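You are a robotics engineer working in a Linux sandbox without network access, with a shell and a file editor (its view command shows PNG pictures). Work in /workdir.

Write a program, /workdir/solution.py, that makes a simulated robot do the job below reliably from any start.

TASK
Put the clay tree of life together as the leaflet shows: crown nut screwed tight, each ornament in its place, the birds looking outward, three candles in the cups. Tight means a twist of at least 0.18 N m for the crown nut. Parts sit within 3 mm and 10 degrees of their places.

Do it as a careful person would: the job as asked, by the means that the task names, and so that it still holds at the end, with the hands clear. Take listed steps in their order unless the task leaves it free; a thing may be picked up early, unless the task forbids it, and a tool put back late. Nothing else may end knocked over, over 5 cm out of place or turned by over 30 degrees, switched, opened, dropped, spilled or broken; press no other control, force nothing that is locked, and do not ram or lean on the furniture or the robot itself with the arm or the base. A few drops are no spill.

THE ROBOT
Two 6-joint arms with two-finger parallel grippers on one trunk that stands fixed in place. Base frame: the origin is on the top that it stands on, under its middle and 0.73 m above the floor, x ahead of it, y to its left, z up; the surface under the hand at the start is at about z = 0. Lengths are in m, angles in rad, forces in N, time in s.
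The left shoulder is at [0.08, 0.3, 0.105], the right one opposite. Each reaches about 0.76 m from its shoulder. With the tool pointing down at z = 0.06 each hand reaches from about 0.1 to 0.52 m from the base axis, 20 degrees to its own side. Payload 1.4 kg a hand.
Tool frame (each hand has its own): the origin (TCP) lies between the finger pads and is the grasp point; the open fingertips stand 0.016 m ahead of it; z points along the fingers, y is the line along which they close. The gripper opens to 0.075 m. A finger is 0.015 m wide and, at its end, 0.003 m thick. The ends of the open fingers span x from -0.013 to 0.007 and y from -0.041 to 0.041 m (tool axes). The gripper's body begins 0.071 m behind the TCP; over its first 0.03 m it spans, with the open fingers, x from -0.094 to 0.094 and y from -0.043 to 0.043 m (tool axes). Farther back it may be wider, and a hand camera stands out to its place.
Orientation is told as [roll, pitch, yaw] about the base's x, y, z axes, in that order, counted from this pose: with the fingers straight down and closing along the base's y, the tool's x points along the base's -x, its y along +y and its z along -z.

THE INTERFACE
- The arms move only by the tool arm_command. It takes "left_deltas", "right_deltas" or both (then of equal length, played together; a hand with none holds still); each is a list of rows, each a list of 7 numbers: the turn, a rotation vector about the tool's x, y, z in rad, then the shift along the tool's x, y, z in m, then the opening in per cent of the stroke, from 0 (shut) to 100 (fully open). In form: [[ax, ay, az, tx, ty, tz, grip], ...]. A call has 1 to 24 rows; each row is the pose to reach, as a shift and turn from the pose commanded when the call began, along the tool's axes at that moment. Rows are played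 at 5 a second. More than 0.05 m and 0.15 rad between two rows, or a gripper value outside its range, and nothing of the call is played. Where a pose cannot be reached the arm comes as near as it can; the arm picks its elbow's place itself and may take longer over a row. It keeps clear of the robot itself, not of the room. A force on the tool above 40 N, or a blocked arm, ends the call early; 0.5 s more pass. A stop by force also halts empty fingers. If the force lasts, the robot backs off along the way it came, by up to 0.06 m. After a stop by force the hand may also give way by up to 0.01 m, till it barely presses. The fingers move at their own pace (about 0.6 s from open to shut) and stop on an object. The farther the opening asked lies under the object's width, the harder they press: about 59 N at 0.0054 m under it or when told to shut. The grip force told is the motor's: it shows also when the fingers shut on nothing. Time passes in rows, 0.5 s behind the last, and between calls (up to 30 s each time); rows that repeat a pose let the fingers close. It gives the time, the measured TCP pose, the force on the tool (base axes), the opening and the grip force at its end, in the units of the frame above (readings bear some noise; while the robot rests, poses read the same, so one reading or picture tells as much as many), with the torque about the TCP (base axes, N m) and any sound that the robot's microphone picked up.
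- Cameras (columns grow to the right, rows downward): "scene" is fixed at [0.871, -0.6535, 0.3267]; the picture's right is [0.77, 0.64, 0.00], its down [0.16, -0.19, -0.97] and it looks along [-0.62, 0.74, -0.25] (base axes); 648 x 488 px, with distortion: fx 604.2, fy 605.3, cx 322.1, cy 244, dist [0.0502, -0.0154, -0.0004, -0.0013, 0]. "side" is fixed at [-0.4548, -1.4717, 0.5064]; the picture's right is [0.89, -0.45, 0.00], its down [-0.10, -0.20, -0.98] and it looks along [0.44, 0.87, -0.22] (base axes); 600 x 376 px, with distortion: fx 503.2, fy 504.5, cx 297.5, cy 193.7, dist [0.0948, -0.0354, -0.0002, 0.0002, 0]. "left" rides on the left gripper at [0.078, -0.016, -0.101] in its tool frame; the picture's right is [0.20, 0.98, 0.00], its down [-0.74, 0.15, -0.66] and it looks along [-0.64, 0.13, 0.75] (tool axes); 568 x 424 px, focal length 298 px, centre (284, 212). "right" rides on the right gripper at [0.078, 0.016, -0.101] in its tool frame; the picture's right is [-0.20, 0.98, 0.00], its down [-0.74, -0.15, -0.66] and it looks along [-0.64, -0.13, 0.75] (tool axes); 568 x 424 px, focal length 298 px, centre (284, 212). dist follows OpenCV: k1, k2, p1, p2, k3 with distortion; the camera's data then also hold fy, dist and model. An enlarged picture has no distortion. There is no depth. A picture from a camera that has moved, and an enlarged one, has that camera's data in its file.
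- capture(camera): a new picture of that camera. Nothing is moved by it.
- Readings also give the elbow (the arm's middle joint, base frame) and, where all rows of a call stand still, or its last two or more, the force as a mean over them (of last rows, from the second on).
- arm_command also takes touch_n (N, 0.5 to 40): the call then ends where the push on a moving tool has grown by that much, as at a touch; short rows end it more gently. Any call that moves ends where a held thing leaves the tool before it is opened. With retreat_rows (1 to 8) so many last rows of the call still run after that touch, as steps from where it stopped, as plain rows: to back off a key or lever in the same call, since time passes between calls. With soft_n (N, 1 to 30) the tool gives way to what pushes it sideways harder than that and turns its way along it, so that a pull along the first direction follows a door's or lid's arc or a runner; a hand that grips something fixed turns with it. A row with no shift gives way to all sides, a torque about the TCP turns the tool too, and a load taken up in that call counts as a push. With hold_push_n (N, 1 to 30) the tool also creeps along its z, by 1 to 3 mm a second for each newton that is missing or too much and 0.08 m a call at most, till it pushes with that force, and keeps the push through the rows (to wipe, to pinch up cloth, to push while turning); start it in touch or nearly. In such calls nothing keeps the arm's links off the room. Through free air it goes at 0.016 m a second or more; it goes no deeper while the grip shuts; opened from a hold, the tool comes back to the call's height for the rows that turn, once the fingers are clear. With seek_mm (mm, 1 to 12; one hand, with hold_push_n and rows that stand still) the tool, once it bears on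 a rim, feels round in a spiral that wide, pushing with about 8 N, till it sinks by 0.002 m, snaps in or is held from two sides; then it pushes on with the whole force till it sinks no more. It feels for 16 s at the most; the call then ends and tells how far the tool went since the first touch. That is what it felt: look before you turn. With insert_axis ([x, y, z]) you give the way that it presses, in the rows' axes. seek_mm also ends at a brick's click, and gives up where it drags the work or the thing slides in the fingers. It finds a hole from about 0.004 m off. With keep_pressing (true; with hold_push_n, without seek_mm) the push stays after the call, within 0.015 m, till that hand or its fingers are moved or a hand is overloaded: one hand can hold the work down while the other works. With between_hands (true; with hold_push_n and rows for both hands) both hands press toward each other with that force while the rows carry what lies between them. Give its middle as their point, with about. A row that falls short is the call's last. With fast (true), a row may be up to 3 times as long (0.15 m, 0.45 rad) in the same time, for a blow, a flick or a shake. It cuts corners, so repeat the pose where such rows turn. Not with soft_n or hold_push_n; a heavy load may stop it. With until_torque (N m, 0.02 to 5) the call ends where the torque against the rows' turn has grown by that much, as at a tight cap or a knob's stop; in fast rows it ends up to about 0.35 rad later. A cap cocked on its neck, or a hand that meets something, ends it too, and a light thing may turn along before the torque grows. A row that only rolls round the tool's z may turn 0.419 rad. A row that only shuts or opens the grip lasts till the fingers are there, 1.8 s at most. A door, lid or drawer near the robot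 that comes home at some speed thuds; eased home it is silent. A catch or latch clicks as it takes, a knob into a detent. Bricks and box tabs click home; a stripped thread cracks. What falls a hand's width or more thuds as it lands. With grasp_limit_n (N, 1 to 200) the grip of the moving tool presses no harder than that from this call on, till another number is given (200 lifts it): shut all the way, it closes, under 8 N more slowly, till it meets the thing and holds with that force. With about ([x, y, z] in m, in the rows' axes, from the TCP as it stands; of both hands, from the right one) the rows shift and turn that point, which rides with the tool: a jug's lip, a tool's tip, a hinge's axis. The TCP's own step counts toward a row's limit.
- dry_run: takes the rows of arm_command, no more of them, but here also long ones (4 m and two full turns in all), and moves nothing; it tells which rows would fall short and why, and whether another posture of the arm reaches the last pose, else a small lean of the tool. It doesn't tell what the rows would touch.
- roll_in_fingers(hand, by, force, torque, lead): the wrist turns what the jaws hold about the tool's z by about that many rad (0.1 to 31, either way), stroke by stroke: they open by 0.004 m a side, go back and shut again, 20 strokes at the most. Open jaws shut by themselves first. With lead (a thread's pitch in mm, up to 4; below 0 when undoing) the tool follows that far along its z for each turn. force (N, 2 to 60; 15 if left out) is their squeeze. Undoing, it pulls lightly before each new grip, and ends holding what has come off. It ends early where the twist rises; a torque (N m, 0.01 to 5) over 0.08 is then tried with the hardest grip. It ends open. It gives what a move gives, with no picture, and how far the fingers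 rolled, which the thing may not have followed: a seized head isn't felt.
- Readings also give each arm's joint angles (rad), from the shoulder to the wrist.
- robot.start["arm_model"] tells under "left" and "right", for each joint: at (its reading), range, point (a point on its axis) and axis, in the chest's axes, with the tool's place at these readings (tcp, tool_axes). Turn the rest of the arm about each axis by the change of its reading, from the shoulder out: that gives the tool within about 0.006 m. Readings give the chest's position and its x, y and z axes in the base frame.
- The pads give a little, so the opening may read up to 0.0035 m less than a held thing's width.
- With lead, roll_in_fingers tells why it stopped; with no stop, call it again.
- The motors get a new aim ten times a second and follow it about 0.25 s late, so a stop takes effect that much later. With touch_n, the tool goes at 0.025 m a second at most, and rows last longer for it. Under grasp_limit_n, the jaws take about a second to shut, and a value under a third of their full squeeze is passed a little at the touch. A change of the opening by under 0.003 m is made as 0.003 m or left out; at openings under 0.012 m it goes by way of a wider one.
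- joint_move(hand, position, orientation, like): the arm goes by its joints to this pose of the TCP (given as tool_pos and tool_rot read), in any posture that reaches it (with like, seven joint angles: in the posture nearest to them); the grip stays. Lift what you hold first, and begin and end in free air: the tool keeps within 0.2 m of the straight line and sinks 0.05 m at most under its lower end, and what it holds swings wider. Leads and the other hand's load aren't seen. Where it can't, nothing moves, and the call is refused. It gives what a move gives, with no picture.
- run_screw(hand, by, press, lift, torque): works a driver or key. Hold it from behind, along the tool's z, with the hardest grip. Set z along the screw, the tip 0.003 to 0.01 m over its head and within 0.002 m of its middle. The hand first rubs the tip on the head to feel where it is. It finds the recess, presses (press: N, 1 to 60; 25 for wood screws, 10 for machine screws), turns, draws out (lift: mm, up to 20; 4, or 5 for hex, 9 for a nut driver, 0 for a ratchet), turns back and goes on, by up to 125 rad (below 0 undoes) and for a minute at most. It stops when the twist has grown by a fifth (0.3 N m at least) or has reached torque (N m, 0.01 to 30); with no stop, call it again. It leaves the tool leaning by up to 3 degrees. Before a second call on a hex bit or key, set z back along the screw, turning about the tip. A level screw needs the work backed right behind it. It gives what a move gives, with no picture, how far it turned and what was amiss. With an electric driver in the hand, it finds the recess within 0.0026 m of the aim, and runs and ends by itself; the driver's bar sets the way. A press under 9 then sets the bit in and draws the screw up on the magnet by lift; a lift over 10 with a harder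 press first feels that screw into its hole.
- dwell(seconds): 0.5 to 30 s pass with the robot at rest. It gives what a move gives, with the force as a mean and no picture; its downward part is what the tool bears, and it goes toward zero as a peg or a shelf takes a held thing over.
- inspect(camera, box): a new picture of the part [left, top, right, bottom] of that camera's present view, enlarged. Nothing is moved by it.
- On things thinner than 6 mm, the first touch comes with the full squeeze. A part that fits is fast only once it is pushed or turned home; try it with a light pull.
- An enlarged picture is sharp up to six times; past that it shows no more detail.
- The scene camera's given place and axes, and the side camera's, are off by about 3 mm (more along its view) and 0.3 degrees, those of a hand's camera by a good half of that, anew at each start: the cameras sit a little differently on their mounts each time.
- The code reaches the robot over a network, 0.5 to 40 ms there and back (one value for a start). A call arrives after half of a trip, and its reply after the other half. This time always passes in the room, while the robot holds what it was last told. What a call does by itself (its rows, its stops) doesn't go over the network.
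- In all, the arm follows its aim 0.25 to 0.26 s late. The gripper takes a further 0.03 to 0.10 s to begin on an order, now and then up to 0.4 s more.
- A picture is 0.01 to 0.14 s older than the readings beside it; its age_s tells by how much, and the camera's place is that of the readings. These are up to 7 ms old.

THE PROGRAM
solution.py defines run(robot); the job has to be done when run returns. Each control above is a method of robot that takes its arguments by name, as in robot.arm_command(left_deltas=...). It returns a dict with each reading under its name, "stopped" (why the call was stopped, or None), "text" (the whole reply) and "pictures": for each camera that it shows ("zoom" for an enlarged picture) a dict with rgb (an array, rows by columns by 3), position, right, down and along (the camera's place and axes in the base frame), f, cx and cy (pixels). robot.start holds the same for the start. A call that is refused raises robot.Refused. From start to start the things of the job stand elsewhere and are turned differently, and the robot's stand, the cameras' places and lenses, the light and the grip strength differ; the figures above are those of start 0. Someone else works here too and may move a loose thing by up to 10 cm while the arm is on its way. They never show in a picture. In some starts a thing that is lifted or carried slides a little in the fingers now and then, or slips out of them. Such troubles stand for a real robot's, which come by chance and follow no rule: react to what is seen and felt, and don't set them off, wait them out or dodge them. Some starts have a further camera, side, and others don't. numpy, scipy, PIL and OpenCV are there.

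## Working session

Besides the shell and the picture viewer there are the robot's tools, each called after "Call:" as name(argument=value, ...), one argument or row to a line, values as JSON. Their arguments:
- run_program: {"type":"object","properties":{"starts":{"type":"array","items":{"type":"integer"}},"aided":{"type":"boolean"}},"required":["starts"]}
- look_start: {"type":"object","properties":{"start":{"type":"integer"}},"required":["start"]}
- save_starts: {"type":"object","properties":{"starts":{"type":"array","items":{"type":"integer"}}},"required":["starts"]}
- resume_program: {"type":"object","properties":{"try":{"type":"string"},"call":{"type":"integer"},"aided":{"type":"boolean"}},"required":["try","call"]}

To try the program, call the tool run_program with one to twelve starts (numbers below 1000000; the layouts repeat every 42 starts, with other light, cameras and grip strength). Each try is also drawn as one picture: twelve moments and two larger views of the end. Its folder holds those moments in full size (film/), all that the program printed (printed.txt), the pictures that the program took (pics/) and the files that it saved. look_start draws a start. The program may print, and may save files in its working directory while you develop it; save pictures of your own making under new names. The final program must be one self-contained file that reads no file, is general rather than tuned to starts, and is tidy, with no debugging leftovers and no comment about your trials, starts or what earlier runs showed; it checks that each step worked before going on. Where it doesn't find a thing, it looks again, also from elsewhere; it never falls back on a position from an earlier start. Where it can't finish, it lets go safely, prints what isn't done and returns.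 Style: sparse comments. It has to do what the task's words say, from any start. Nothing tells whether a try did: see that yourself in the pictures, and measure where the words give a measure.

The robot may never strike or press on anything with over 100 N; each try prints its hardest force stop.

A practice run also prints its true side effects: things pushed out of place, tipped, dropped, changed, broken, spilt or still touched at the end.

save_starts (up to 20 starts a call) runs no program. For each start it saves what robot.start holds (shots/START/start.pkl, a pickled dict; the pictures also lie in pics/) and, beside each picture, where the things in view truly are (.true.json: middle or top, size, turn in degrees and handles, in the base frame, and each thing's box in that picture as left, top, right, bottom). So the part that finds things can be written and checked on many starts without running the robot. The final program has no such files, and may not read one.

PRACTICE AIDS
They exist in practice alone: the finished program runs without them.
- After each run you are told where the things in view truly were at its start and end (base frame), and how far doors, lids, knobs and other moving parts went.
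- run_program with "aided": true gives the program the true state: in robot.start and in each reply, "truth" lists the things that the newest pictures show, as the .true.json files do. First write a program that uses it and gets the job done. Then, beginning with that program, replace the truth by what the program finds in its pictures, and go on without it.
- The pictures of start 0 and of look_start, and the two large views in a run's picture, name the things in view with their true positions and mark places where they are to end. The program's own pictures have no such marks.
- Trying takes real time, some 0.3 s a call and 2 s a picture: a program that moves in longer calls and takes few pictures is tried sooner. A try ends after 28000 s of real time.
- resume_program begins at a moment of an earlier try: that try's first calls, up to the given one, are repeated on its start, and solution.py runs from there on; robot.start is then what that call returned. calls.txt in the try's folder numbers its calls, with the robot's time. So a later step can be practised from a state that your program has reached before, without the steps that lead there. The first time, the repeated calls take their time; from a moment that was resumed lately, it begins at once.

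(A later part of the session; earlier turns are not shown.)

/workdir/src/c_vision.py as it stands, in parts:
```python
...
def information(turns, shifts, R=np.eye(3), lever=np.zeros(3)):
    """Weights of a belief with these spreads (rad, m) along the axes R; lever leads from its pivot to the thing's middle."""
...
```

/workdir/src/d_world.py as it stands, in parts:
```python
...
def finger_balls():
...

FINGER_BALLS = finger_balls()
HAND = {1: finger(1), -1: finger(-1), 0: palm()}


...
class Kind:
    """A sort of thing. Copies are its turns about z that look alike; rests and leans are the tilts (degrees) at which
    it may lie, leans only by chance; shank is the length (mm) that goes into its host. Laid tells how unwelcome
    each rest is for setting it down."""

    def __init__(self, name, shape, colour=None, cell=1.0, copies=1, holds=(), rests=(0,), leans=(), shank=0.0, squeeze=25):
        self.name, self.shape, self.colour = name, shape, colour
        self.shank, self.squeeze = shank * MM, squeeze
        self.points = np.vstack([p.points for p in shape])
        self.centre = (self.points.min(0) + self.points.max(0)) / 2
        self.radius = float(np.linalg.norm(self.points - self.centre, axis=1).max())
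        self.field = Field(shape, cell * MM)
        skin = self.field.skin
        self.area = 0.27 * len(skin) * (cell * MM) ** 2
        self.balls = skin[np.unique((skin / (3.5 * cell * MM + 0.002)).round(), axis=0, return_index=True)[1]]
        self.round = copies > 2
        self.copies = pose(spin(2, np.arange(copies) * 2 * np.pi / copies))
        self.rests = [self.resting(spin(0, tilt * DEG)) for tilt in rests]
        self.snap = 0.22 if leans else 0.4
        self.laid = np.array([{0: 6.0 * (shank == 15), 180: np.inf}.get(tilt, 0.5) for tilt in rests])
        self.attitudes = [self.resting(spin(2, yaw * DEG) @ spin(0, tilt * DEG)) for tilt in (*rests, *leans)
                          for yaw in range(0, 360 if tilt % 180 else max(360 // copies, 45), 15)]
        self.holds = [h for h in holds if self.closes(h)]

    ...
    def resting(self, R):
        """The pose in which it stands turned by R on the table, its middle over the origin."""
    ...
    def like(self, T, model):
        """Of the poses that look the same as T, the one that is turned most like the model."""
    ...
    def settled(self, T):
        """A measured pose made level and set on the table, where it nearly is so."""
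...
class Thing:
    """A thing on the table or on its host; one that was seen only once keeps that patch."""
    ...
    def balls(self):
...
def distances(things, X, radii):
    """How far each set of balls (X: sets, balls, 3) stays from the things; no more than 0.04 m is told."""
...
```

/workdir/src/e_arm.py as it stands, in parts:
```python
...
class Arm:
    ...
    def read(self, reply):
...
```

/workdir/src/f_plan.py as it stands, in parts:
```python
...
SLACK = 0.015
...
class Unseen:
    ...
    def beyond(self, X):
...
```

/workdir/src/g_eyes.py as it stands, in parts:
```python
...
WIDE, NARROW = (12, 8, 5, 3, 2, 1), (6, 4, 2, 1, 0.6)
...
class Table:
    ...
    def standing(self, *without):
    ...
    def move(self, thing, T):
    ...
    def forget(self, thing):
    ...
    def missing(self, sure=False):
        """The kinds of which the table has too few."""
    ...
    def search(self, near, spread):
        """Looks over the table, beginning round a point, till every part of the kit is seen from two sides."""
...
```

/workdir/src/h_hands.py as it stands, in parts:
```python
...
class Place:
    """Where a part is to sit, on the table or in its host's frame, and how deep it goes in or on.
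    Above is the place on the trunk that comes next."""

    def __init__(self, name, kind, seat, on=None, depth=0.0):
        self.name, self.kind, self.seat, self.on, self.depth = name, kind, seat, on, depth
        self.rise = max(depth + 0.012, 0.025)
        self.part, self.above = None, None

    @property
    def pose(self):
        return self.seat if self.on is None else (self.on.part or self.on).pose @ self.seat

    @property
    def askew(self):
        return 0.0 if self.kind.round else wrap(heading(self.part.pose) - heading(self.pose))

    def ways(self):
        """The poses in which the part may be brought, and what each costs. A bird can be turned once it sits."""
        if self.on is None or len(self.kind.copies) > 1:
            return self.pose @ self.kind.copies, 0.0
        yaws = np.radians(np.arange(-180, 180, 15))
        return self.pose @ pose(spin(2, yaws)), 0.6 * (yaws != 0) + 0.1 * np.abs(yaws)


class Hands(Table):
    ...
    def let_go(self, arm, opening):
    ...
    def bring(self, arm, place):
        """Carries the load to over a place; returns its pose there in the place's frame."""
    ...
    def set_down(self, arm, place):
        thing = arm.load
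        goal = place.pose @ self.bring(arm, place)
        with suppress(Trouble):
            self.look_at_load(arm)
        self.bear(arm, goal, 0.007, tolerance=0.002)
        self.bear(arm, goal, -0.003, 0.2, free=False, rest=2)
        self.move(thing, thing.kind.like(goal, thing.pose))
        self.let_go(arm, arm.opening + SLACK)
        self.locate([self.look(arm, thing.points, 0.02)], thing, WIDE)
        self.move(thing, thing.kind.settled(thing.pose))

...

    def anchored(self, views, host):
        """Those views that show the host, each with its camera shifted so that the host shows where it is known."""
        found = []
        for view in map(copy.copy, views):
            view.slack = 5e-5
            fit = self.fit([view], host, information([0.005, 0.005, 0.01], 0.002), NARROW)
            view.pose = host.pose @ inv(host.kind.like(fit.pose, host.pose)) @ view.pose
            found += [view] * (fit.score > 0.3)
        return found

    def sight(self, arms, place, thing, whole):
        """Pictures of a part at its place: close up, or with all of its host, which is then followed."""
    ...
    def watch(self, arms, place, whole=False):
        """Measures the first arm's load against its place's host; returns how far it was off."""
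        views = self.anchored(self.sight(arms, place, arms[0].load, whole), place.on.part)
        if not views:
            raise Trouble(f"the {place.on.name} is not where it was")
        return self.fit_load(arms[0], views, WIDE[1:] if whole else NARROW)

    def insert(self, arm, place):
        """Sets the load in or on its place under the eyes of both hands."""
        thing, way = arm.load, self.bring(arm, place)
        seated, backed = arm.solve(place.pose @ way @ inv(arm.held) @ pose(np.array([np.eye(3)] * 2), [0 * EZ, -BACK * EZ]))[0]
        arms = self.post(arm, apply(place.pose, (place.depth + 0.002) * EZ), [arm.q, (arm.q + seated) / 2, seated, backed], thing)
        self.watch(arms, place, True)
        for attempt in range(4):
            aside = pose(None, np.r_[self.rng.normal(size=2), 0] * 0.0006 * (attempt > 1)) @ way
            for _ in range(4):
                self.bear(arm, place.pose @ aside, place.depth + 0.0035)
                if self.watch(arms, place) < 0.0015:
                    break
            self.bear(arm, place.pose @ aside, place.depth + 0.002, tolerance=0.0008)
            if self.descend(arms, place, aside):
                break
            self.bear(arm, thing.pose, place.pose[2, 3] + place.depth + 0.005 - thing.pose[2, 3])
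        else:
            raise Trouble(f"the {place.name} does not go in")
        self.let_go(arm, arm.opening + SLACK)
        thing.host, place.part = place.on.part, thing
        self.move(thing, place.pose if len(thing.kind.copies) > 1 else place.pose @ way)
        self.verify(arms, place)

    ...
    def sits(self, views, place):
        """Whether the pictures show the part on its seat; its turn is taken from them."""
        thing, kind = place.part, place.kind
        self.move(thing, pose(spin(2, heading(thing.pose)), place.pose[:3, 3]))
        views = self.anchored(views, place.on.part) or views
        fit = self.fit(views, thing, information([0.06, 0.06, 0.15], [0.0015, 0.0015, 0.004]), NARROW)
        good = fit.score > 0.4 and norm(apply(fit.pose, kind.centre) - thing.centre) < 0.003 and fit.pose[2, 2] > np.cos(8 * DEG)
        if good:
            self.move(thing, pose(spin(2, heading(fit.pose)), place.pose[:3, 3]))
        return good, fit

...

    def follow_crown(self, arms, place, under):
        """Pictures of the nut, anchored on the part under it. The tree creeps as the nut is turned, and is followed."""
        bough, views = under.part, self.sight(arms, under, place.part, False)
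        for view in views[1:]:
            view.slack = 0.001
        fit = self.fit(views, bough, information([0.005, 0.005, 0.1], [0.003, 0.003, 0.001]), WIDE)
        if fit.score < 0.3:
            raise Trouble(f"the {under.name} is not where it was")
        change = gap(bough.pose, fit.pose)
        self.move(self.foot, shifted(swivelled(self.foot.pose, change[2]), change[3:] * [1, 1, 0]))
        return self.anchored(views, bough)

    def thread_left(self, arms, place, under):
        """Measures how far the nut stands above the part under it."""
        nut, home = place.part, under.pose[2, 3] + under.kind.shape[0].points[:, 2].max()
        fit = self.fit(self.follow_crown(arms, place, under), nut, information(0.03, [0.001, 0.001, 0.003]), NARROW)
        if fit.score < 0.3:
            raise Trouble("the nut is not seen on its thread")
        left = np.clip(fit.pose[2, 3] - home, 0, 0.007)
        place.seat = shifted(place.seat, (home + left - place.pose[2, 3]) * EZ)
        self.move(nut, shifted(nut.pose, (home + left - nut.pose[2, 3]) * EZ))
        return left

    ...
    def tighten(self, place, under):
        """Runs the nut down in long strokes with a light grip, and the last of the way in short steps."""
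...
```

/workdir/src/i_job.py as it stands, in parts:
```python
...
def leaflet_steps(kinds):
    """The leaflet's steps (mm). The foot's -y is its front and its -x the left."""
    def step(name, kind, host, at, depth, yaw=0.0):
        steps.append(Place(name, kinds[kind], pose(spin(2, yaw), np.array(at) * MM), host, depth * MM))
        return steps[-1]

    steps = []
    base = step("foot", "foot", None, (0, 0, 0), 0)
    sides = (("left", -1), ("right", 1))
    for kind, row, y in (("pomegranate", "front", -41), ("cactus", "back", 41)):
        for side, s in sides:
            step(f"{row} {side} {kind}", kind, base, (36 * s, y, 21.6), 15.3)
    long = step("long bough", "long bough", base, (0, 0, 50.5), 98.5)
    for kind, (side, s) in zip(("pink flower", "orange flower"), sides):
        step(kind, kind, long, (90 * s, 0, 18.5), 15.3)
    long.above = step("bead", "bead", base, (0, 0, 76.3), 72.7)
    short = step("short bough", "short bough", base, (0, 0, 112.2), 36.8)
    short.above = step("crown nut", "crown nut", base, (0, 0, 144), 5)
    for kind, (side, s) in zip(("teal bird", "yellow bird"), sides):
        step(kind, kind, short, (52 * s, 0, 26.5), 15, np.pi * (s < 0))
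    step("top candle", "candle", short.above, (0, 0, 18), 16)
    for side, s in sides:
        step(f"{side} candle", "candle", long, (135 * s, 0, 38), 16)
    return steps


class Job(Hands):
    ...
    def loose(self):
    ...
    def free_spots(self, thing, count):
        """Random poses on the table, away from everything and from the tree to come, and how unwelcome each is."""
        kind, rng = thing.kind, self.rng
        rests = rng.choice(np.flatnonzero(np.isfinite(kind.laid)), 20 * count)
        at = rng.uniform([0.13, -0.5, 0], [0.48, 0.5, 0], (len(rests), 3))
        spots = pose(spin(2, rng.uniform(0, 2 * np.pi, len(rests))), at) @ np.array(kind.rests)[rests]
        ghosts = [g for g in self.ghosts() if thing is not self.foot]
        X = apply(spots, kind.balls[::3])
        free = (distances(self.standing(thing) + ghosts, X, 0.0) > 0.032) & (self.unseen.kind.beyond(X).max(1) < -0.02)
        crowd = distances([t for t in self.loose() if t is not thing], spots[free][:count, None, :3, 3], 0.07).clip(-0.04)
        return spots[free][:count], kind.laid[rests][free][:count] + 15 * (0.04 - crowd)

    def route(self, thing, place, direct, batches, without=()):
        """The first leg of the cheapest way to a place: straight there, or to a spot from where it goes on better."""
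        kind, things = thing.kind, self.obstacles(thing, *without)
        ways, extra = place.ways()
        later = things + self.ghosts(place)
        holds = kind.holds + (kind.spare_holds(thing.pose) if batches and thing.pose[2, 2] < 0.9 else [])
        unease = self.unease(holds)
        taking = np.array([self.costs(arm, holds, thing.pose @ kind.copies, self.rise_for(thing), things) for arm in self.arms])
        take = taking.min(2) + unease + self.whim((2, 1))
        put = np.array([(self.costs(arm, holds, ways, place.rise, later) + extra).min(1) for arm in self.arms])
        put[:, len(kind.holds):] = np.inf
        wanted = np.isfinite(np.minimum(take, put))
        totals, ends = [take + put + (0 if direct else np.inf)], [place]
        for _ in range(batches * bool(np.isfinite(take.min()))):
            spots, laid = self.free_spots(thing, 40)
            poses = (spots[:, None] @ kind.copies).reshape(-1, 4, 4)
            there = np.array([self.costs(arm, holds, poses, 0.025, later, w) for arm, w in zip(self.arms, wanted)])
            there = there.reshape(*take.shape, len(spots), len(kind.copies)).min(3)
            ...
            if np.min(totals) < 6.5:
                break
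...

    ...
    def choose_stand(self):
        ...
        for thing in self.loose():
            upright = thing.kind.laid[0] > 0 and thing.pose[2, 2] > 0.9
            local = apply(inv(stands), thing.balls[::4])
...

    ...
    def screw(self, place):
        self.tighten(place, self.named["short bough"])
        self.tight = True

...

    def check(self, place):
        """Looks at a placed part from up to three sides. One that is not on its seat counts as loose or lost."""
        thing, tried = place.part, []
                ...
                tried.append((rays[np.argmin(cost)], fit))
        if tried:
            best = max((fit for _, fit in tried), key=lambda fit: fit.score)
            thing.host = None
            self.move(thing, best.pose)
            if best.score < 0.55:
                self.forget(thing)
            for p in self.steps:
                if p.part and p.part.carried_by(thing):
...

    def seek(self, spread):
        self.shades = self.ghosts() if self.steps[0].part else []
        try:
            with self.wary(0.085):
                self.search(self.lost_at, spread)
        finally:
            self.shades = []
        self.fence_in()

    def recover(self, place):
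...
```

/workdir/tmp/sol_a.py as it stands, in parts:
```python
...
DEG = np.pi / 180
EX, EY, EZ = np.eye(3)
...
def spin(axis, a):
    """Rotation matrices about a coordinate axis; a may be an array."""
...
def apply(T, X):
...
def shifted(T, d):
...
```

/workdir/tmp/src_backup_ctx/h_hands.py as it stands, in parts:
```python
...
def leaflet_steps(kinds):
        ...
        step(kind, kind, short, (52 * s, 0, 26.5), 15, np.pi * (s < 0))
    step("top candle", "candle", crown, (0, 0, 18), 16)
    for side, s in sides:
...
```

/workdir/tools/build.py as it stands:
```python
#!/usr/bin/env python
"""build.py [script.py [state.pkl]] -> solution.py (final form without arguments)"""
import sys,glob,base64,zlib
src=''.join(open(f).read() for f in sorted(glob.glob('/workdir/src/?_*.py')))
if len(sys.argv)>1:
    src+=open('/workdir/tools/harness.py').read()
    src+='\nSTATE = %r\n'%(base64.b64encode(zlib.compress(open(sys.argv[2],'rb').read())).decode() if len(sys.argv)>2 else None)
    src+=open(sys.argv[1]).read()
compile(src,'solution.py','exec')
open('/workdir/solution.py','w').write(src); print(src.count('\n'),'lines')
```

```bash
cd /workdir && python - <<'E'
import sys; sys.path.insert(0,'tools'); from ed import sub
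sub('d','''        self.laid = np.array([{0: 6.0 * (shank == 15), 180: np.inf}.get(tilt, 0.5) for tilt in rests])
''','''        self.pinned = shank == 15
        self.lays = [(self.resting(spin(0, (tilt + off) * DEG)), (0.5 if tilt else 6.0 * self.pinned) + 1.5 * abs(off) / 11)
                     for tilt in rests for off in ((0, 0, -11, 11) if tilt else (0,)) if tilt != 180]
''')
sub('d','''    it may lie, leans only by chance; shank is the length (mm) that goes into its host. Laid tells how unwelcome
    each rest is for setting it down."""''','''    it may lie, leans only by chance; shank is the length (mm) that goes into its host. Lays are the poses in which
    it may be set down, each with how unwelcome it is."""''')
old=open('src/i_job.py').read(); a=old.index('        rests = rng.choice(np.flat'); b=old.index('    def route(')
sub('i',old[a:b],'''        lays, laid = map(np.array, zip(*kind.lays, (kind.resting(thing.pose[:3, :3]), 6.5)))
        pick = rng.integers(len(lays), size=20 * count)
        at = rng.uniform([0.13, -0.5, 0], [0.48, 0.5, 0], (len(pick), 3))
        spots = pose(spin(2, rng.uniform(0, 2 * np.pi, len(pick))), at) @ lays[pick]
        ghosts = [g for g in self.ghosts() if thing is not self.foot]
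        X = apply(spots, kind.balls[::3])
        free = (distances(self.standing(thing) + ghosts, X, 0.0) > 0.032) & (self.unseen.kind.beyond(X).max(1) < -0.02)
        free = np.flatnonzero(free)[:count]
        crowd = 0.04 - distances([t for t in self.loose() if t is not thing], at[free, None], 0.05)
        return spots[free], laid[pick[free]] + 15 * crowd

''')
sub('i','upright = thing.kind.laid[0] > 0 and','upright = thing.kind.pinned and')
sub('h','''        self.move(thing, thing.kind.like(goal, thing.pose))
        self.let_go(arm, arm.opening + SLACK)''','''        self.move(thing, thing.kind.settled(thing.kind.like(goal, thing.pose)))
        self.let_go(arm, arm.opening + SLACK)''')
E
python tmp/t6.py | grep -E "==|leg" | cut -c1-110
```

```text
== 2 teal bird [229. 180.   7.] tilt 90 138 spare Counter({40: 31, 48: 26, 6: 15, 50: 14, 38: 11, 26: 8, 34: 8
    leg 6.81 left 0.022 table tilt 0 free spot [0.15 0.13 0.01] 90 2.2
== 3 teal bird [189. 207.   7.] tilt 90 145 spare Counter({40: 30, 48: 26, 26: 16, 6: 13, 50: 13, 38: 13, 42: 
    leg 6.36 left 0.026000000000000002 table tilt 0 free spot [0.26 0.32 0.01] 90 1.6
== 18 teal bird [471.  79.   9.] tilt 74 139 spare Counter({40: 38, 26: 24, 42: 20, 50: 12, 34: 11, 38: 11, 28
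    leg 9.22 right 0.026000000000000002 table tilt 30 free spot [0.16 0.24 0.  ] 79 1.5
== 15 yellow bird [536.  75.   7.] tilt 90 148 spare Counter({40: 34, 48: 22, 26: 21, 6: 18, 38: 12, 50: 9, 32
    leg 7.15 left 0.022 table tilt 30 free spot [0.24 0.19 0.01] 90 1.7
== 34 yellow bird [ 25. 106.   7.] tilt 90 151 spare Counter({40: 34, 48: 19, 50: 19, 6: 17, 26: 13, 38: 12, 2
    leg 7.29 left 0.024 table tilt 15 free spot [0.13 0.08 0.01] 90 2.0
== 38 yellow bird [106. 169.   7.] tilt 90 148 spare Counter({40: 38, 48: 29, 6: 18, 10: 15, 50: 14, 26: 11, 3
    leg 7.02 left 0.006 table tilt 0 free spot [0.22 0.32 0.01] 90 2.1
== 39 yellow bird [545. 467.   7.] tilt 90 148 spare Counter({40: 39, 48: 29, 6: 19, 10: 16, 50: 14, 26: 10, 3
    leg 7.85 left 0.026000000000000002 table tilt 30 free spot [ 0.26 -0.19  0.01] 90 1.6
== 40 yellow bird [106. 138.  11.] tilt 67 117 spare Counter({40: 30, 36: 18, 26: 17, 42: 17, 50: 13, 28: 7, 3
    leg 9.16 left 0.04 table tilt 15 free spot [0.24 0.21 0.  ] 79 2.5
== 33 orange flower [419. 378.  18.] tilt 180 168 spare Counter({30: 168}) 0.4
    leg 19.6 left 0.03 table tilt 30 free spot [ 0.18 -0.25  0.02] 104 10.3
== 31 front right pomegranate [157. 286.  13.] tilt 68 154 spare Counter({30: 119, 28: 17, 32: 16, 38: 2}) 0.4
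    leg 5.73 left 0.028 table tilt 30 free spot [0.22 0.26 0.  ] 68 2.8
== 37 front right pomegranate [410.  50.  21.] tilt 146 151 spare Counter({30: 135, 28: 16}) 0.4
    leg 5.63 left 0.03 table tilt 45 free spot [0.45 0.04 0.  ] 68 4.6
```

```bash
cd /workdir && python - <<'E'
import sys; sys.path.insert(0,'tools'); from ed import sub
sub('d','''        self.lays = [(self.resting(spin(0, (tilt + off) * DEG)), (0.5 if tilt else 6.0 * self.pinned) + 1.5 * abs(off) / 11)
                     for tilt in rests for off in ((0, 0, -11, 11) if tilt else (0,)) if tilt != 180]
''','''        self.lays = [(rest, 0.5 if tilt else 6.0 * self.pinned) for tilt, rest in zip(rests, self.rests) if tilt != 180] * 2
        self.lays += [(shifted(self.resting(spin(0, (tilt + off) * DEG)), TOPPLE * EZ), 2.5)
                      for tilt in rests for off in (-11, 11) if tilt % 180]
''')
sub('d','''FINGER_BALLS = finger_balls()
''','''FINGER_BALLS = finger_balls()
TOPPLE = 0.006
''')
sub('h','thing.kind.settled(thing.kind.like(goal, thing.pose))','thing.kind.settled(shifted(thing.kind.like(goal, thing.pose), -TOPPLE * EZ))')
# marks for anchoring
sub('h','''    Above is the place on the trunk that comes next."""''','''    Above and below are its neighbours on the trunk; way is how a part was last brought to it."""''')
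sub('h','''        self.part, self.above = None, None
''','''        self.part = self.above = self.below = self.way = None

    @property
    def marks(self):
        """The parts by which it is found in a picture, the best first."""
        return [p.part for p in (self.on, self.below) if p and p.part]
''')
sub('h','''    def anchored(self, views, host):
        """Those views that show the host, each with its camera shifted so that the host shows where it is known."""
        found = []
        for view in map(copy.copy, views):
            view.slack = 5e-5
            fit = self.fit([view], host, information([0.005, 0.005, 0.01], 0.002), NARROW)
            view.pose = host.pose @ inv(host.kind.like(fit.pose, host.pose)) @ view.pose
            found += [view] * (fit.score > 0.3)
        return found
''','''    def anchored(self, views, marks):
        """Those views that show one of the marks, each with its camera shifted so that it shows where it is known."""
        found = []
        for view in map(copy.copy, views):
            view.slack = 5e-5
            for mark in marks:
                fit = self.fit([view], mark, information([0.005, 0.005, 0.01], 0.002), NARROW)
                if fit.score > 0.3:
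                    view.pose = mark.pose @ inv(mark.kind.like(fit.pose, mark.pose)) @ view.pose
                    found.append(view)
                    break
        return found
''')
sub('h','arms[0].load, whole), place.on.part)','arms[0].load, whole), place.marks)')
sub('h','self.anchored(views, place.on.part) or views','self.anchored(views, place.marks) or views')
sub('h','return self.anchored(views, bough)','return self.anchored(views, [bough])')
sub('h','''        thing, way = arm.load, self.bring(arm, place)
''','''        thing = arm.load
        way = place.way = self.bring(arm, place)
''')
sub('i','''    long.above = step("bead", "bead", base, (0, 0, 76.3), 72.7)
    short = step("short bough", "short bough", base, (0, 0, 112.2), 36.8)
    short.above = step("crown nut", "crown nut", base, (0, 0, 144), 5)
''','''    middle = step("bead", "bead", base, (0, 0, 76.3), 72.7)
    short = step("short bough", "short bough", base, (0, 0, 112.2), 36.8)
    crown = step("crown nut", "crown nut", base, (0, 0, 144), 5)
    for low, high in ((long, middle), (middle, short), (short, crown)):
        low.above, high.below = high, low
''')
sub('i','step("top candle", "candle", short.above,','step("top candle", "candle", crown,')
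sub('i','''    def seek(self, spread):
        self.shades''','''    def seek(self, spread):
        """Looks for what is lost: first in the places where it may have dropped in, then on the table."""
        for place in self.steps[1:]:
            if place.way is not None and not place.part and place.on.part and place.kind in self.missing():
                place.part = Thing(place.kind, place.pose @ place.way)
                place.part.host = place.on.part
                self.things.append(place.part)
                self.check(place, 0.6)
        self.shades''')
E
grep -n "under" src/h_hands.py src/i_job.py | wc -l
```

```text
21
```

```bash
cd /workdir && python - <<'E'
import sys,re; sys.path.insert(0,'tools'); from ed import sub
sub('i','self.check(place, 0.6)','self.check(place, False)')
sub('i','''    def check(self, place):
        """Looks at a placed part from up to three sides. One that is not on its seat counts as loose or lost."""''',
'''    def check(self, place, trusted=True):
        """Looks at a placed part from up to three sides. One that is not on its seat counts as loose or lost."""''')
sub('i','''        if tried:
            best = max((fit for _, fit in tried), key=lambda fit: fit.score)
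            thing.host = None
            self.move(thing, best.pose)
            if best.score < 0.55:
                self.forget(thing)
''','''        if tried or not trusted:
            thing.host, plain = None, [fit for _, fit in tried if fit.score > 0.55]
            if plain:
                self.move(thing, max(plain, key=lambda fit: fit.score).pose)
            else:
                self.forget(thing)
''')
sub('i','self.tighten(place, self.named["short bough"])','self.tighten(place)')
s=open('src/h_hands.py').read()
s=s.replace('place, under','place').replace('under.part','place.below.part').replace('under.name','place.below.name').replace('under.pose','place.below.pose').replace('under.kind','place.below.kind').replace('self.sight(arms, under,','self.sight(arms, place.below,')
open('src/h_hands.py','w').write(s)
sub('i','''        """Looks for what is lost: first in the places where it may have dropped in, then on the table."""
''','''        """Looks for what is lost: first in the places where it may have dropped in, then on the table."""
        near = self.lost_at
''')
sub('i','self.search(self.lost_at, spread)','self.search(near, spread)')
E
grep -n "under" src/h_hands.py src/i_job.py | cut -c1-140; sed -n '/def follow_crown/,/def tighten/p' src/h_hands.py; python tools/build.py tmp/empty.py; (python tools/offline.py 33 | grep -v EVENTS > tmp/o33.txt &  python tools/offline.py 14 | grep -v EVENTS > tmp/o14.txt; wait); cat tmp/o33.txt tmp/o14.txt | cut -c1-400
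```

```text
src/h_hands.py:211:        """Sets the load in or on its place under the eyes of both hands."""
src/h_hands.py:305:        """Pictures of the nut, anchored on the part under it. The tree creeps as the nut is turned, and is followed."""
src/h_hands.py:317:        """Measures how far the nut stands above the part under it."""
src/h_hands.py:328:        """The ten red dots round the nut as a wave in the frame of the part under it: its phase is ten times their turn.
src/i_job.py:169:            under = ((np.abs(local[..., 0]) < 0.18) & (np.abs(local[..., 1]) < 0.045)).any(1)
src/i_job.py:171:            cost += (0.8 + 1.2 * upright) * (moved & (np.linalg.norm(local[..., :2], axis=-1).min(1) < 0.095) | under & lat
    def follow_crown(self, arms, place):
        """Pictures of the nut, anchored on the part under it. The tree creeps as the nut is turned, and is followed."""
        bough, views = place.below.part, self.sight(arms, place.below, place.part, False)
        for view in views[1:]:
            view.slack = 0.001
        fit = self.fit(views, bough, information([0.005, 0.005, 0.1], [0.003, 0.003, 0.001]), WIDE)
        if fit.score < 0.3:
            raise Trouble(f"the {place.below.name} is not where it was")
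        change = gap(bough.pose, fit.pose)
        self.move(self.foot, shifted(swivelled(self.foot.pose, change[2]), change[3:] * [1, 1, 0]))
        return self.anchored(views, [bough])

    def thread_left(self, arms, place):
        """Measures how far the nut stands above the part under it."""
        nut, home = place.part, place.below.pose[2, 3] + place.below.kind.shape[0].points[:, 2].max()
        fit = self.fit(self.follow_crown(arms, place), nut, information(0.03, [0.001, 0.001, 0.003]), NARROW)
        if fit.score < 0.3:
            raise Trouble("the nut is not seen on its thread")
        left = np.clip(fit.pose[2, 3] - home, 0, 0.007)
        place.seat = shifted(place.seat, (home + left - place.pose[2, 3]) * EZ)
        self.move(nut, shifted(nut.pose, (home + left - nut.pose[2, 3]) * EZ))
        return left

    def nut_dots(self, arm, place):
        """The ten red dots round the nut as a wave in the frame of the part under it: its phase is ten times their turn."""
        for view in self.follow_crown([arm], place):
            frame = pose(place.below.part.pose[:3, :3], [*place.below.part.pose[:2, 3], place.pose[2, 3]])
            eye = apply(inv(frame), view.pose[:3, 3])
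            a, z = np.meshgrid(np.arctan2(eye[1], eye[0]) + np.arange(-36, 36) * DEG, [0.025, 0.026, 0.027])
            rgb = view.sample(view.project(apply(frame, np.stack([0.015 * np.cos(a), 0.015 * np.sin(a), z], -1))))
            return np.mean((1 - rgb[..., 1] / (rgb[..., 0] + 1)) * np.exp(10j * a))
        return 0j

    def tighten(self, place):
2487 lines
back right cactus: the cactus is not held so that it can be put down there
The tree of life is put together.
[call 804 t 1040 real 138] pics 355
HITS 12 [(361.7, 'left', 'long bough', np.float64(-0.0032)), (361.9, 'left', 'long bough', np.float64(-0.0045)), (362.1, 'left', 'long bough', np.float64(-0.0045)), (362.8, 'left', 'long bough', np.float64(-0.0045)), (363.0, 'left', 'long bough', np.float64(-0.0045)), (363.2, 'left', 'long bough', np.float64(-0.0032)), (363.4, 'left', 'long bough', np.float64(-0.0032)), (363.6, 'left', 'long bough
start 33 sim 1040 calls 450 pics 358 real 137
RESULT 33 OK [] True
pink flower: the pink flower is not where it was
pink flower: the pink flower is not where it was
pink flower: the pink flower is not where it was
pink flower: the pink flower is not where it was
pink flower: the pink flower is not where it was
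pink flower: the pink flower is not where it was
pink flower: the pink flower is not where it was
pink flower: the pink flower is not where it was
pink flower: the pink flower is not where it was
Not done: pink flower, orange flower, bead, short bough, crown nut, teal bird, yellow bird, top candle, left candle, right candle, tightening the crown nut
[call 593 t 820 real 133] pics 266
HITS 4 [(589.6, 'right', 'pink flower', np.float64(-0.0019)), (595.6, 'right', 'foot', np.float64(-0.0034)), (595.8, 'right', 'long bough', np.float64(-0.0115)), (595.8, 'right', 'foot', np.float64(-0.0035))]
start 14 sim 820 calls 328 pics 269 real 131
RESULT 14 FAIL ['pink flower', 'orange flower', 'bead', 'short bough', 'crown nut', 'teal bird', 'yellow bird', 'top candle', 'left candle', 'right candle'] False
```

```bash
cd /workdir && grep -n -A60 -m1 "FILL pink" tmp/off14/log.txt | cut -c1-190; grep -n "pink flower" tmp/off14/log.txt | head -5; echo; grep -n -B12 -A40 -m1 "not held so" tmp/off33/log.txt | cut -c1-190
```

```text
243:FILL pink flower [call 313 t 429 real 54]
244-  carry pink flower [412.5 235.   16. ] tilt 93 left cost 5.64 w 12.0 in part 94 on table 1 -> free spot [417.6  57.6   1.6] [call 313 t 429 real 57]
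245-       locate pink flower 1 0.71 deg [ 0.1  2.7 -0.1] mm [0.2 0.1 0.5] d120 c317
246-       locate pink flower 2 0.94 deg [0.  0.3 0. ] mm [-0.  -0.1  0.3] d121 c320
247-    pinch 12.0 -> 10.9 0
248-    bear 25.0 off [-0.   0.1  0.3] tilt 0.1 F [0, 0, 0] w 10.9
249-       fit_load pink flower 1 0.72 deg [ 0.   0.1 -0.1] mm [-0.1 -0.  -0.1] d122 c323
250-    set_down [call 323 t 445 real 57]
251-       fit_load pink flower 1 0.72 deg [-0.  0.  0.] mm [-0. -0.  0.] d123 c325
252-    bear 7.0 off [0.2 0.1 0. ] tilt 0.0 F [0, 0, 0] w 10.9
253-    bear -3.0 off [-0.6 -0.1 -0.1] tilt 0.0 F [0, 0, 0] w 10.9
254-       locate pink flower 1 0.25 deg [ 0.5 -2.2 -3.7] mm [-0.6 -0.1  3.7] d124 c330
255-  !! TROUBLE Trouble the pink flower is not where it was ['fill', 'carry', 'set_down', 'locate'] [call 330 t 453 real 57]
256-RECOVER pink flower [call 330 t 453 real 57]
257-    find_foot [call 334 t 462 real 57]
258-      disc 0.65 [304.  56.   0.]
259-      disc 0.71 [296.  48.   0.]
260-       spot_foot foot 1 0.54 deg [ -0.    0.1 -11.2] mm [ 3.8  1.4 -0.1] d125 c339
261-       spot_foot foot 1 0.54 deg [ 0.1  0.  -5.3] mm [3.5 1.5 0.2] d126 c339
262-       spot_foot foot 1 0.57 deg [0.1 0.2 4. ] mm [ 3.8  1.3 -0.2] d127 c339
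263-       spot_foot foot 1 0.72 deg [ 0.1  0.1 15.1] mm [ 3.8  1.4 -0.1] d128 c339
264-       spot_foot foot 1 0.82 deg [0.1 0.1 0. ] mm [ 3.8  1.4 -0.2] d129 c339
265-       spot_foot foot 1 0.66 deg [  0.    0.1 -14.9] mm [ 3.8  1.4 -0.2] d130 c339
266-       spot_foot foot 1 0.54 deg [0.1 0.  3.9] mm [3.6 1.4 0.1] d131 c339
267-       spot_foot foot 1 0.57 deg [ 0.1  0.1 -0.9] mm [ 3.9  1.2 -0.3] d132 c339
268-       spot_foot foot 1 0.51 deg [-0.6  0.1 -4.4] mm [ 3.8  2.2 -0.1] d133 c339
269-       spot_foot foot 1 0.55 deg [0.5 0.1 7.3] mm [ 3.8  0.9 -0.1] d134 c339
270-    search [call 339 t 468 real 58]
271-      135 rec1 teal bird 0.83 [461.5  96.9  11.3] tilt 84 low 3.4
272-      136 rec1 pink flower 0.76 [425.5  43.   11.1] tilt 84 low -3.6
273-      137 rec2 teal bird 0.85 [464.6  97.1   7.6] tilt 84 low -0.3
274-      138 rec2 pink flower 0.83 [423.   43.6  14.6] tilt 84 low -0.1
275-   searched: missing [] unsure [] [call 347 t 473 real 60]
276-FILL pink flower [call 347 t 473 real 60]
277-  carry pink flower [423.   43.6  16. ] tilt 93 left cost 6.06 w 12.0 in part 94 on table 15 -> free spot [164.6 -35.4   1.6] [call 347 t 473 real 63]
278-       locate pink flower 1 0.73 deg [-7.5 -3.4  0.6] mm [ 0.3 -0.  -1.1] d139 c350
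279-       locate pink flower 2 0.93 deg [-0.6 -0.3 -0.4] mm [-0.  -0.  -0.1] d140 c353
280-    pinch 12.0 -> 11.2 0
281-    bear 25.0 off [-0.6 -0.1  0. ] tilt 0.1 F [0, 0, 0] w 11.2
282-       fit_load pink flower 1 0.69 deg [-0.3 -0.2 -0.5] mm [-0.2  0.1  0.2] d141 c356
283-    set_down [call 356 t 485 real 63]
284-       fit_load pink flower 1 0.71 deg [-0.1  0.1 -0. ] mm [-0.1  0.  -0.1] d142 c358
285-    bear 7.0 off [-0.3  0.  -0.3] tilt 0.1 F [0, 0, 0] w 11.2
286-    bear -3.0 off [ 0.6  0.1 -0.2] tilt 0.1 F [0, 0, 0] w 11.2
287-       locate pink flower 1 0.55 deg [ -0.9 -13.7 -15.2] mm [ 1.5 -4.3  1. ] d143 c363
288-FILL pink flower [call 363 t 494 real 64]
289-  carry pink flower [154.1 -48.9  10.7] tilt 59 left cost 3.44 w 29.500000000000004 in part 60 on table 5 -> pink flower [304.4 139.3  69. ] [call 363 t 494 real 64]
290-       locate pink flower 1 0.2 deg [ 6.2  5.8 12.8] mm [-2.7  2.9  0.6] d144 c365
291-  !! TROUBLE Trouble the pink flower is not where it was ['carry', 'take', '__enter__', 'hand_at', 'locate'] [call 365 t 499 real 64]
292-RECOVER pink flower [call 365 t 499 real 64]
293-    find_foot [call 370 t 512 real 64]
294-      disc 0.65 [296.  48.   0.]
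295-      disc 0.67 [304.  48.   0.]
296-       spot_foot foot 1 0.56 deg [-0.   0.  -2.9] mm [-4.3  1.4  0.2] d145 c375
297-       spot_foot foot 1 0.52 deg [ 0.  -0.  -0.5] mm [-4.5  1.3  0.5] d146 c375
298-       spot_foot foot 1 0.67 deg [ 0.1 -0.  15. ] mm [-4.3  1.3  0.2] d147 c375
299-       spot_foot foot 1 0.82 deg [ 0. -0. -0.] mm [-4.3  1.3  0.2] d148 c375
300-       spot_foot foot 1 0.69 deg [  0.  -0. -15.] mm [-4.3  1.3  0.2] d149 c375
301-       spot_foot foot 1 0.52 deg [ -0.    0.  -10.5] mm [-4.3  1.3  0.3] d150 c375
302-       spot_foot foot 1 0.54 deg [ 0.1 -0.   5.9] mm [-4.5  1.2  0.5] d151 c375
303-       spot_foot foot 1 0.55 deg [0.1 0.1 8.6] mm [-4.1  1.3 -0.1] d152 c375
65:      37 rec1 pink flower 0.92 [412.7 235.   16.1] tilt 96 low -0.5
80:      52 rec2 pink flower 0.92 [412.5 235.   16.3] tilt 96 low -0.3
243:FILL pink flower [call 313 t 429 real 54]
244:  carry pink flower [412.5 235.   16. ] tilt 93 left cost 5.64 w 12.0 in part 94 on table 1 -> free spot [417.6  57.6   1.6] [call 313 t 429 real 57]
245:       locate pink flower 1 0.71 deg [ 0.1  2.7 -0.1] mm [0.2 0.1 0.5] d120 c317

235-       follow_host foot 2 0.91 deg [-0.  0.  0.] mm [-0.1  0.  -0. ]  c269
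236-       anchored foot 1 0.88 deg [-0.  -0.   0.1] mm [-0. -0.  0.]  c269
237-       anchored foot 1 0.87 deg [0. 0. 0.] mm [-0.2  0.  -0.1]  c269
238-       sits cactus 2 0.85 deg [ 0.  0. -0.] mm [ 0.1 -0.1 -0.1] d125 c269
239-FILL back right cactus [call 269 t 348 real 65]
240-  carry cactus [444.5 210.8  16.7] tilt 107 left cost 8.23 w 50.0 in part 107 on table 15 -> free spot [ 162.6 -186.7   13.3] [call 269 t 348 real 71]
241-       locate cactus 1 0.6 deg [  5.2 -11.1 -24. ] mm [-1.1 -4.6  0.9] d127 c272
242-       locate cactus 2 0.71 deg [-10.1  -6.5   8.3] mm [0.3 3.1 2.9] d128 c275
243-    pinch 50.0 -> 48.3 0
244-    bear 60.0 off [-0.3  0.1 -0.1] tilt 0.1 F [0, 0, 0] w 48.3
245-       fit_load cactus 1 0.69 deg [-2.9 -0.6  3.1] mm [ 0.1 -0.3  0.2] d129 c279
246-    set_down [call 279 t 367 real 71]
247:  !! TROUBLE NoWay the cactus is not held so that it can be put down there ['fill', 'carry', 'set_down', 'bring'] [call 279 t 367 real 71]
248-RECOVER back right cactus [call 279 t 367 real 71]
249-    find_foot [call 283 t 378 real 72]
250-      disc 0.86 [272.   0.   0.]
251-       spot_foot foot 1 0.57 deg [-0.2  1.1 -7.4] mm [ 5.3 -0.2  0.1] d130 c286
252-       spot_foot foot 1 0.5 deg [ -0.1   1.2 -14.1] mm [ 5.5 -0.5  0.2] d131 c286
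253-       spot_foot foot 1 0.56 deg [-0.1 -0.9 10.4] mm [ 2.9 -0.3 -0.2] d132 c286
254-       spot_foot foot 1 0.63 deg [ 0.1  0.1 27.4] mm [ 4.1 -0.6  0.6] d133 c286
255-       spot_foot foot 1 0.76 deg [ 0.   0.  15.1] mm [ 4.  -0.4  0.1] d134 c286
256-       spot_foot foot 1 0.84 deg [ 0.   0.  -0.1] mm [ 4.  -0.4  0. ] d135 c286
257-       spot_foot foot 1 0.78 deg [  0.    0.  -15.1] mm [ 4.  -0.4 -0.1] d136 c286
258-       spot_foot foot 1 0.61 deg [  0.   -0.  -24.1] mm [ 3.9 -0.6  0.7] d137 c286
259-       spot_foot foot 1 0.53 deg [-0.3  1.1 -8.9] mm [ 5.3 -0.3  0.6] d138 c286
260-       spot_foot foot 1 0.54 deg [-0.3 -1.1  0.8] mm [ 2.6 -0.   0.1] d139 c286
261-       spot_foot foot 1 0.55 deg [0.2 1.  8. ] mm [ 5.2 -0.5 -0. ] d140 c286
262-       spot_foot foot 1 0.58 deg [-0.   0.4 -1.7] mm [ 4.5 -0.3  0.1] d141 c286
263-    lay_aside [call 286 t 383 real 73]
264-    set_down [call 286 t 383 real 73]
265-       fit_load cactus 1 0.67 deg [ 0.2 -0.3  0.2] mm [-0.2  0.2  0.3] d142 c289
266-    bear 7.0 off [ 0.   0.1 -0. ] tilt 0.1 F [0, 0, 0] w 48.3
267-    bear -3.0 off [-0.2  0.3 -0.2] tilt 0.2 F [0, 0, 0] w 48.3
268-       locate cactus 1 0.68 deg [ 0.3 -0.3 -3.6] mm [ 0.4 -0.2  0.4] d143 c294
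269-FILL back right cactus [call 294 t 397 real 73]
270-  carry cactus [ 222.7 -134.7   12.8] tilt 91 right cost 6.01 w 26.000000000000004 in part 91 on table 0 -> free spot [ 214.1 -228.2   13.3] [call 294 t 397 real 80]
271-       locate cactus 1 0.92 deg [ 2.  -2.5  3.2] mm [-1.1  0.2  2.2] d144 c297
272-       locate cactus 2 0.91 deg [ 0.9 -1.1  0.4] mm [ 0.3  0.  -0.8] d145 c300
273-    pinch 26.0 -> 26.1 0
274-    bear 25.0 off [-0.1  0.2  0.1] tilt 0.1 F [0, 0, 0] w 26.1
275-       fit_load cactus 1 0.81 deg [ 1.  -1.1  0.1] mm [ 0.1  0.1 -0.8] d146 c303
276-    set_down [call 303 t 409 real 80]
277-       fit_load cactus 1 0.81 deg [-0. -0. -0.] mm [0.  0.1 0.2] d147 c305
278-    bear 7.0 off [-0.3  0.4 -0.2] tilt 0.1 F [0, 0, 0] w 26.1
279-    bear -3.0 off [0.2 0.3 0.2] tilt 0.1 F [0, 0, 0] w 26.1
280-       locate cactus 1 0.9 deg [-2.7 -2.  -0.2] mm [0.3 0.5 1.9] d148 c310
281-FILL back right cactus [call 310 t 418 real 81]
282-  carry cactus [ 198.4 -205.9   12.8] tilt 91 right cost 2.63 w 24.5 in part 60 on table 31 -> back right cactus [316.7 -36.4  21.6] [call 310 t 418 real 81]
283-       locate cactus 1 0.91 deg [-3.1 -2.2  0.5] mm [ 0.2 -0.5  0.8] d149 c313
284-       locate cactus 2 0.9 deg [-0.7 -0.5 -0.1] mm [-0.1 -0.1  0.4] d150 c316
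285-    pinch 24.5 -> 24.0 0
286-    bear 25.0 off [0.1 0.  0.3] tilt 0.1 F [0, 0, 0] w 24.0
287-       fit_load cactus 1 0.91 deg [-0.9 -0.7 -0. ] mm [ 0.1 -0.1 -0.1] d151 c319
```

```bash
cd /workdir && ls && wc -l src/*.py tools/*.py && ps aux | grep python | head
```

```text
pics
runs
shots
solution.py
src
start0
tmp
tools
   184 src/a_geom.py
   162 src/b_shapes.py
   387 src/c_vision.py
   236 src/d_world.py
   204 src/e_arm.py
   115 src/f_plan.py
   366 src/g_eyes.py
   379 src/h_hands.py
   334 src/i_job.py
    10 tools/build.py
    63 tools/dev.py
     3 tools/ed.py
   144 tools/fake.py
    25 tools/grid.py
   118 tools/harness.py
    28 tools/kin.py
    14 tools/lay.py
    16 tools/mont.py
    18 tools/offline.py
    15 tools/pics.py
    28 tools/runs.py
     7 tools/show.py
     7 tools/world.py
  2863 total
agent     7274  0.0  0.0   4320  2628 ?        S    04:58   0:00 grep python
```

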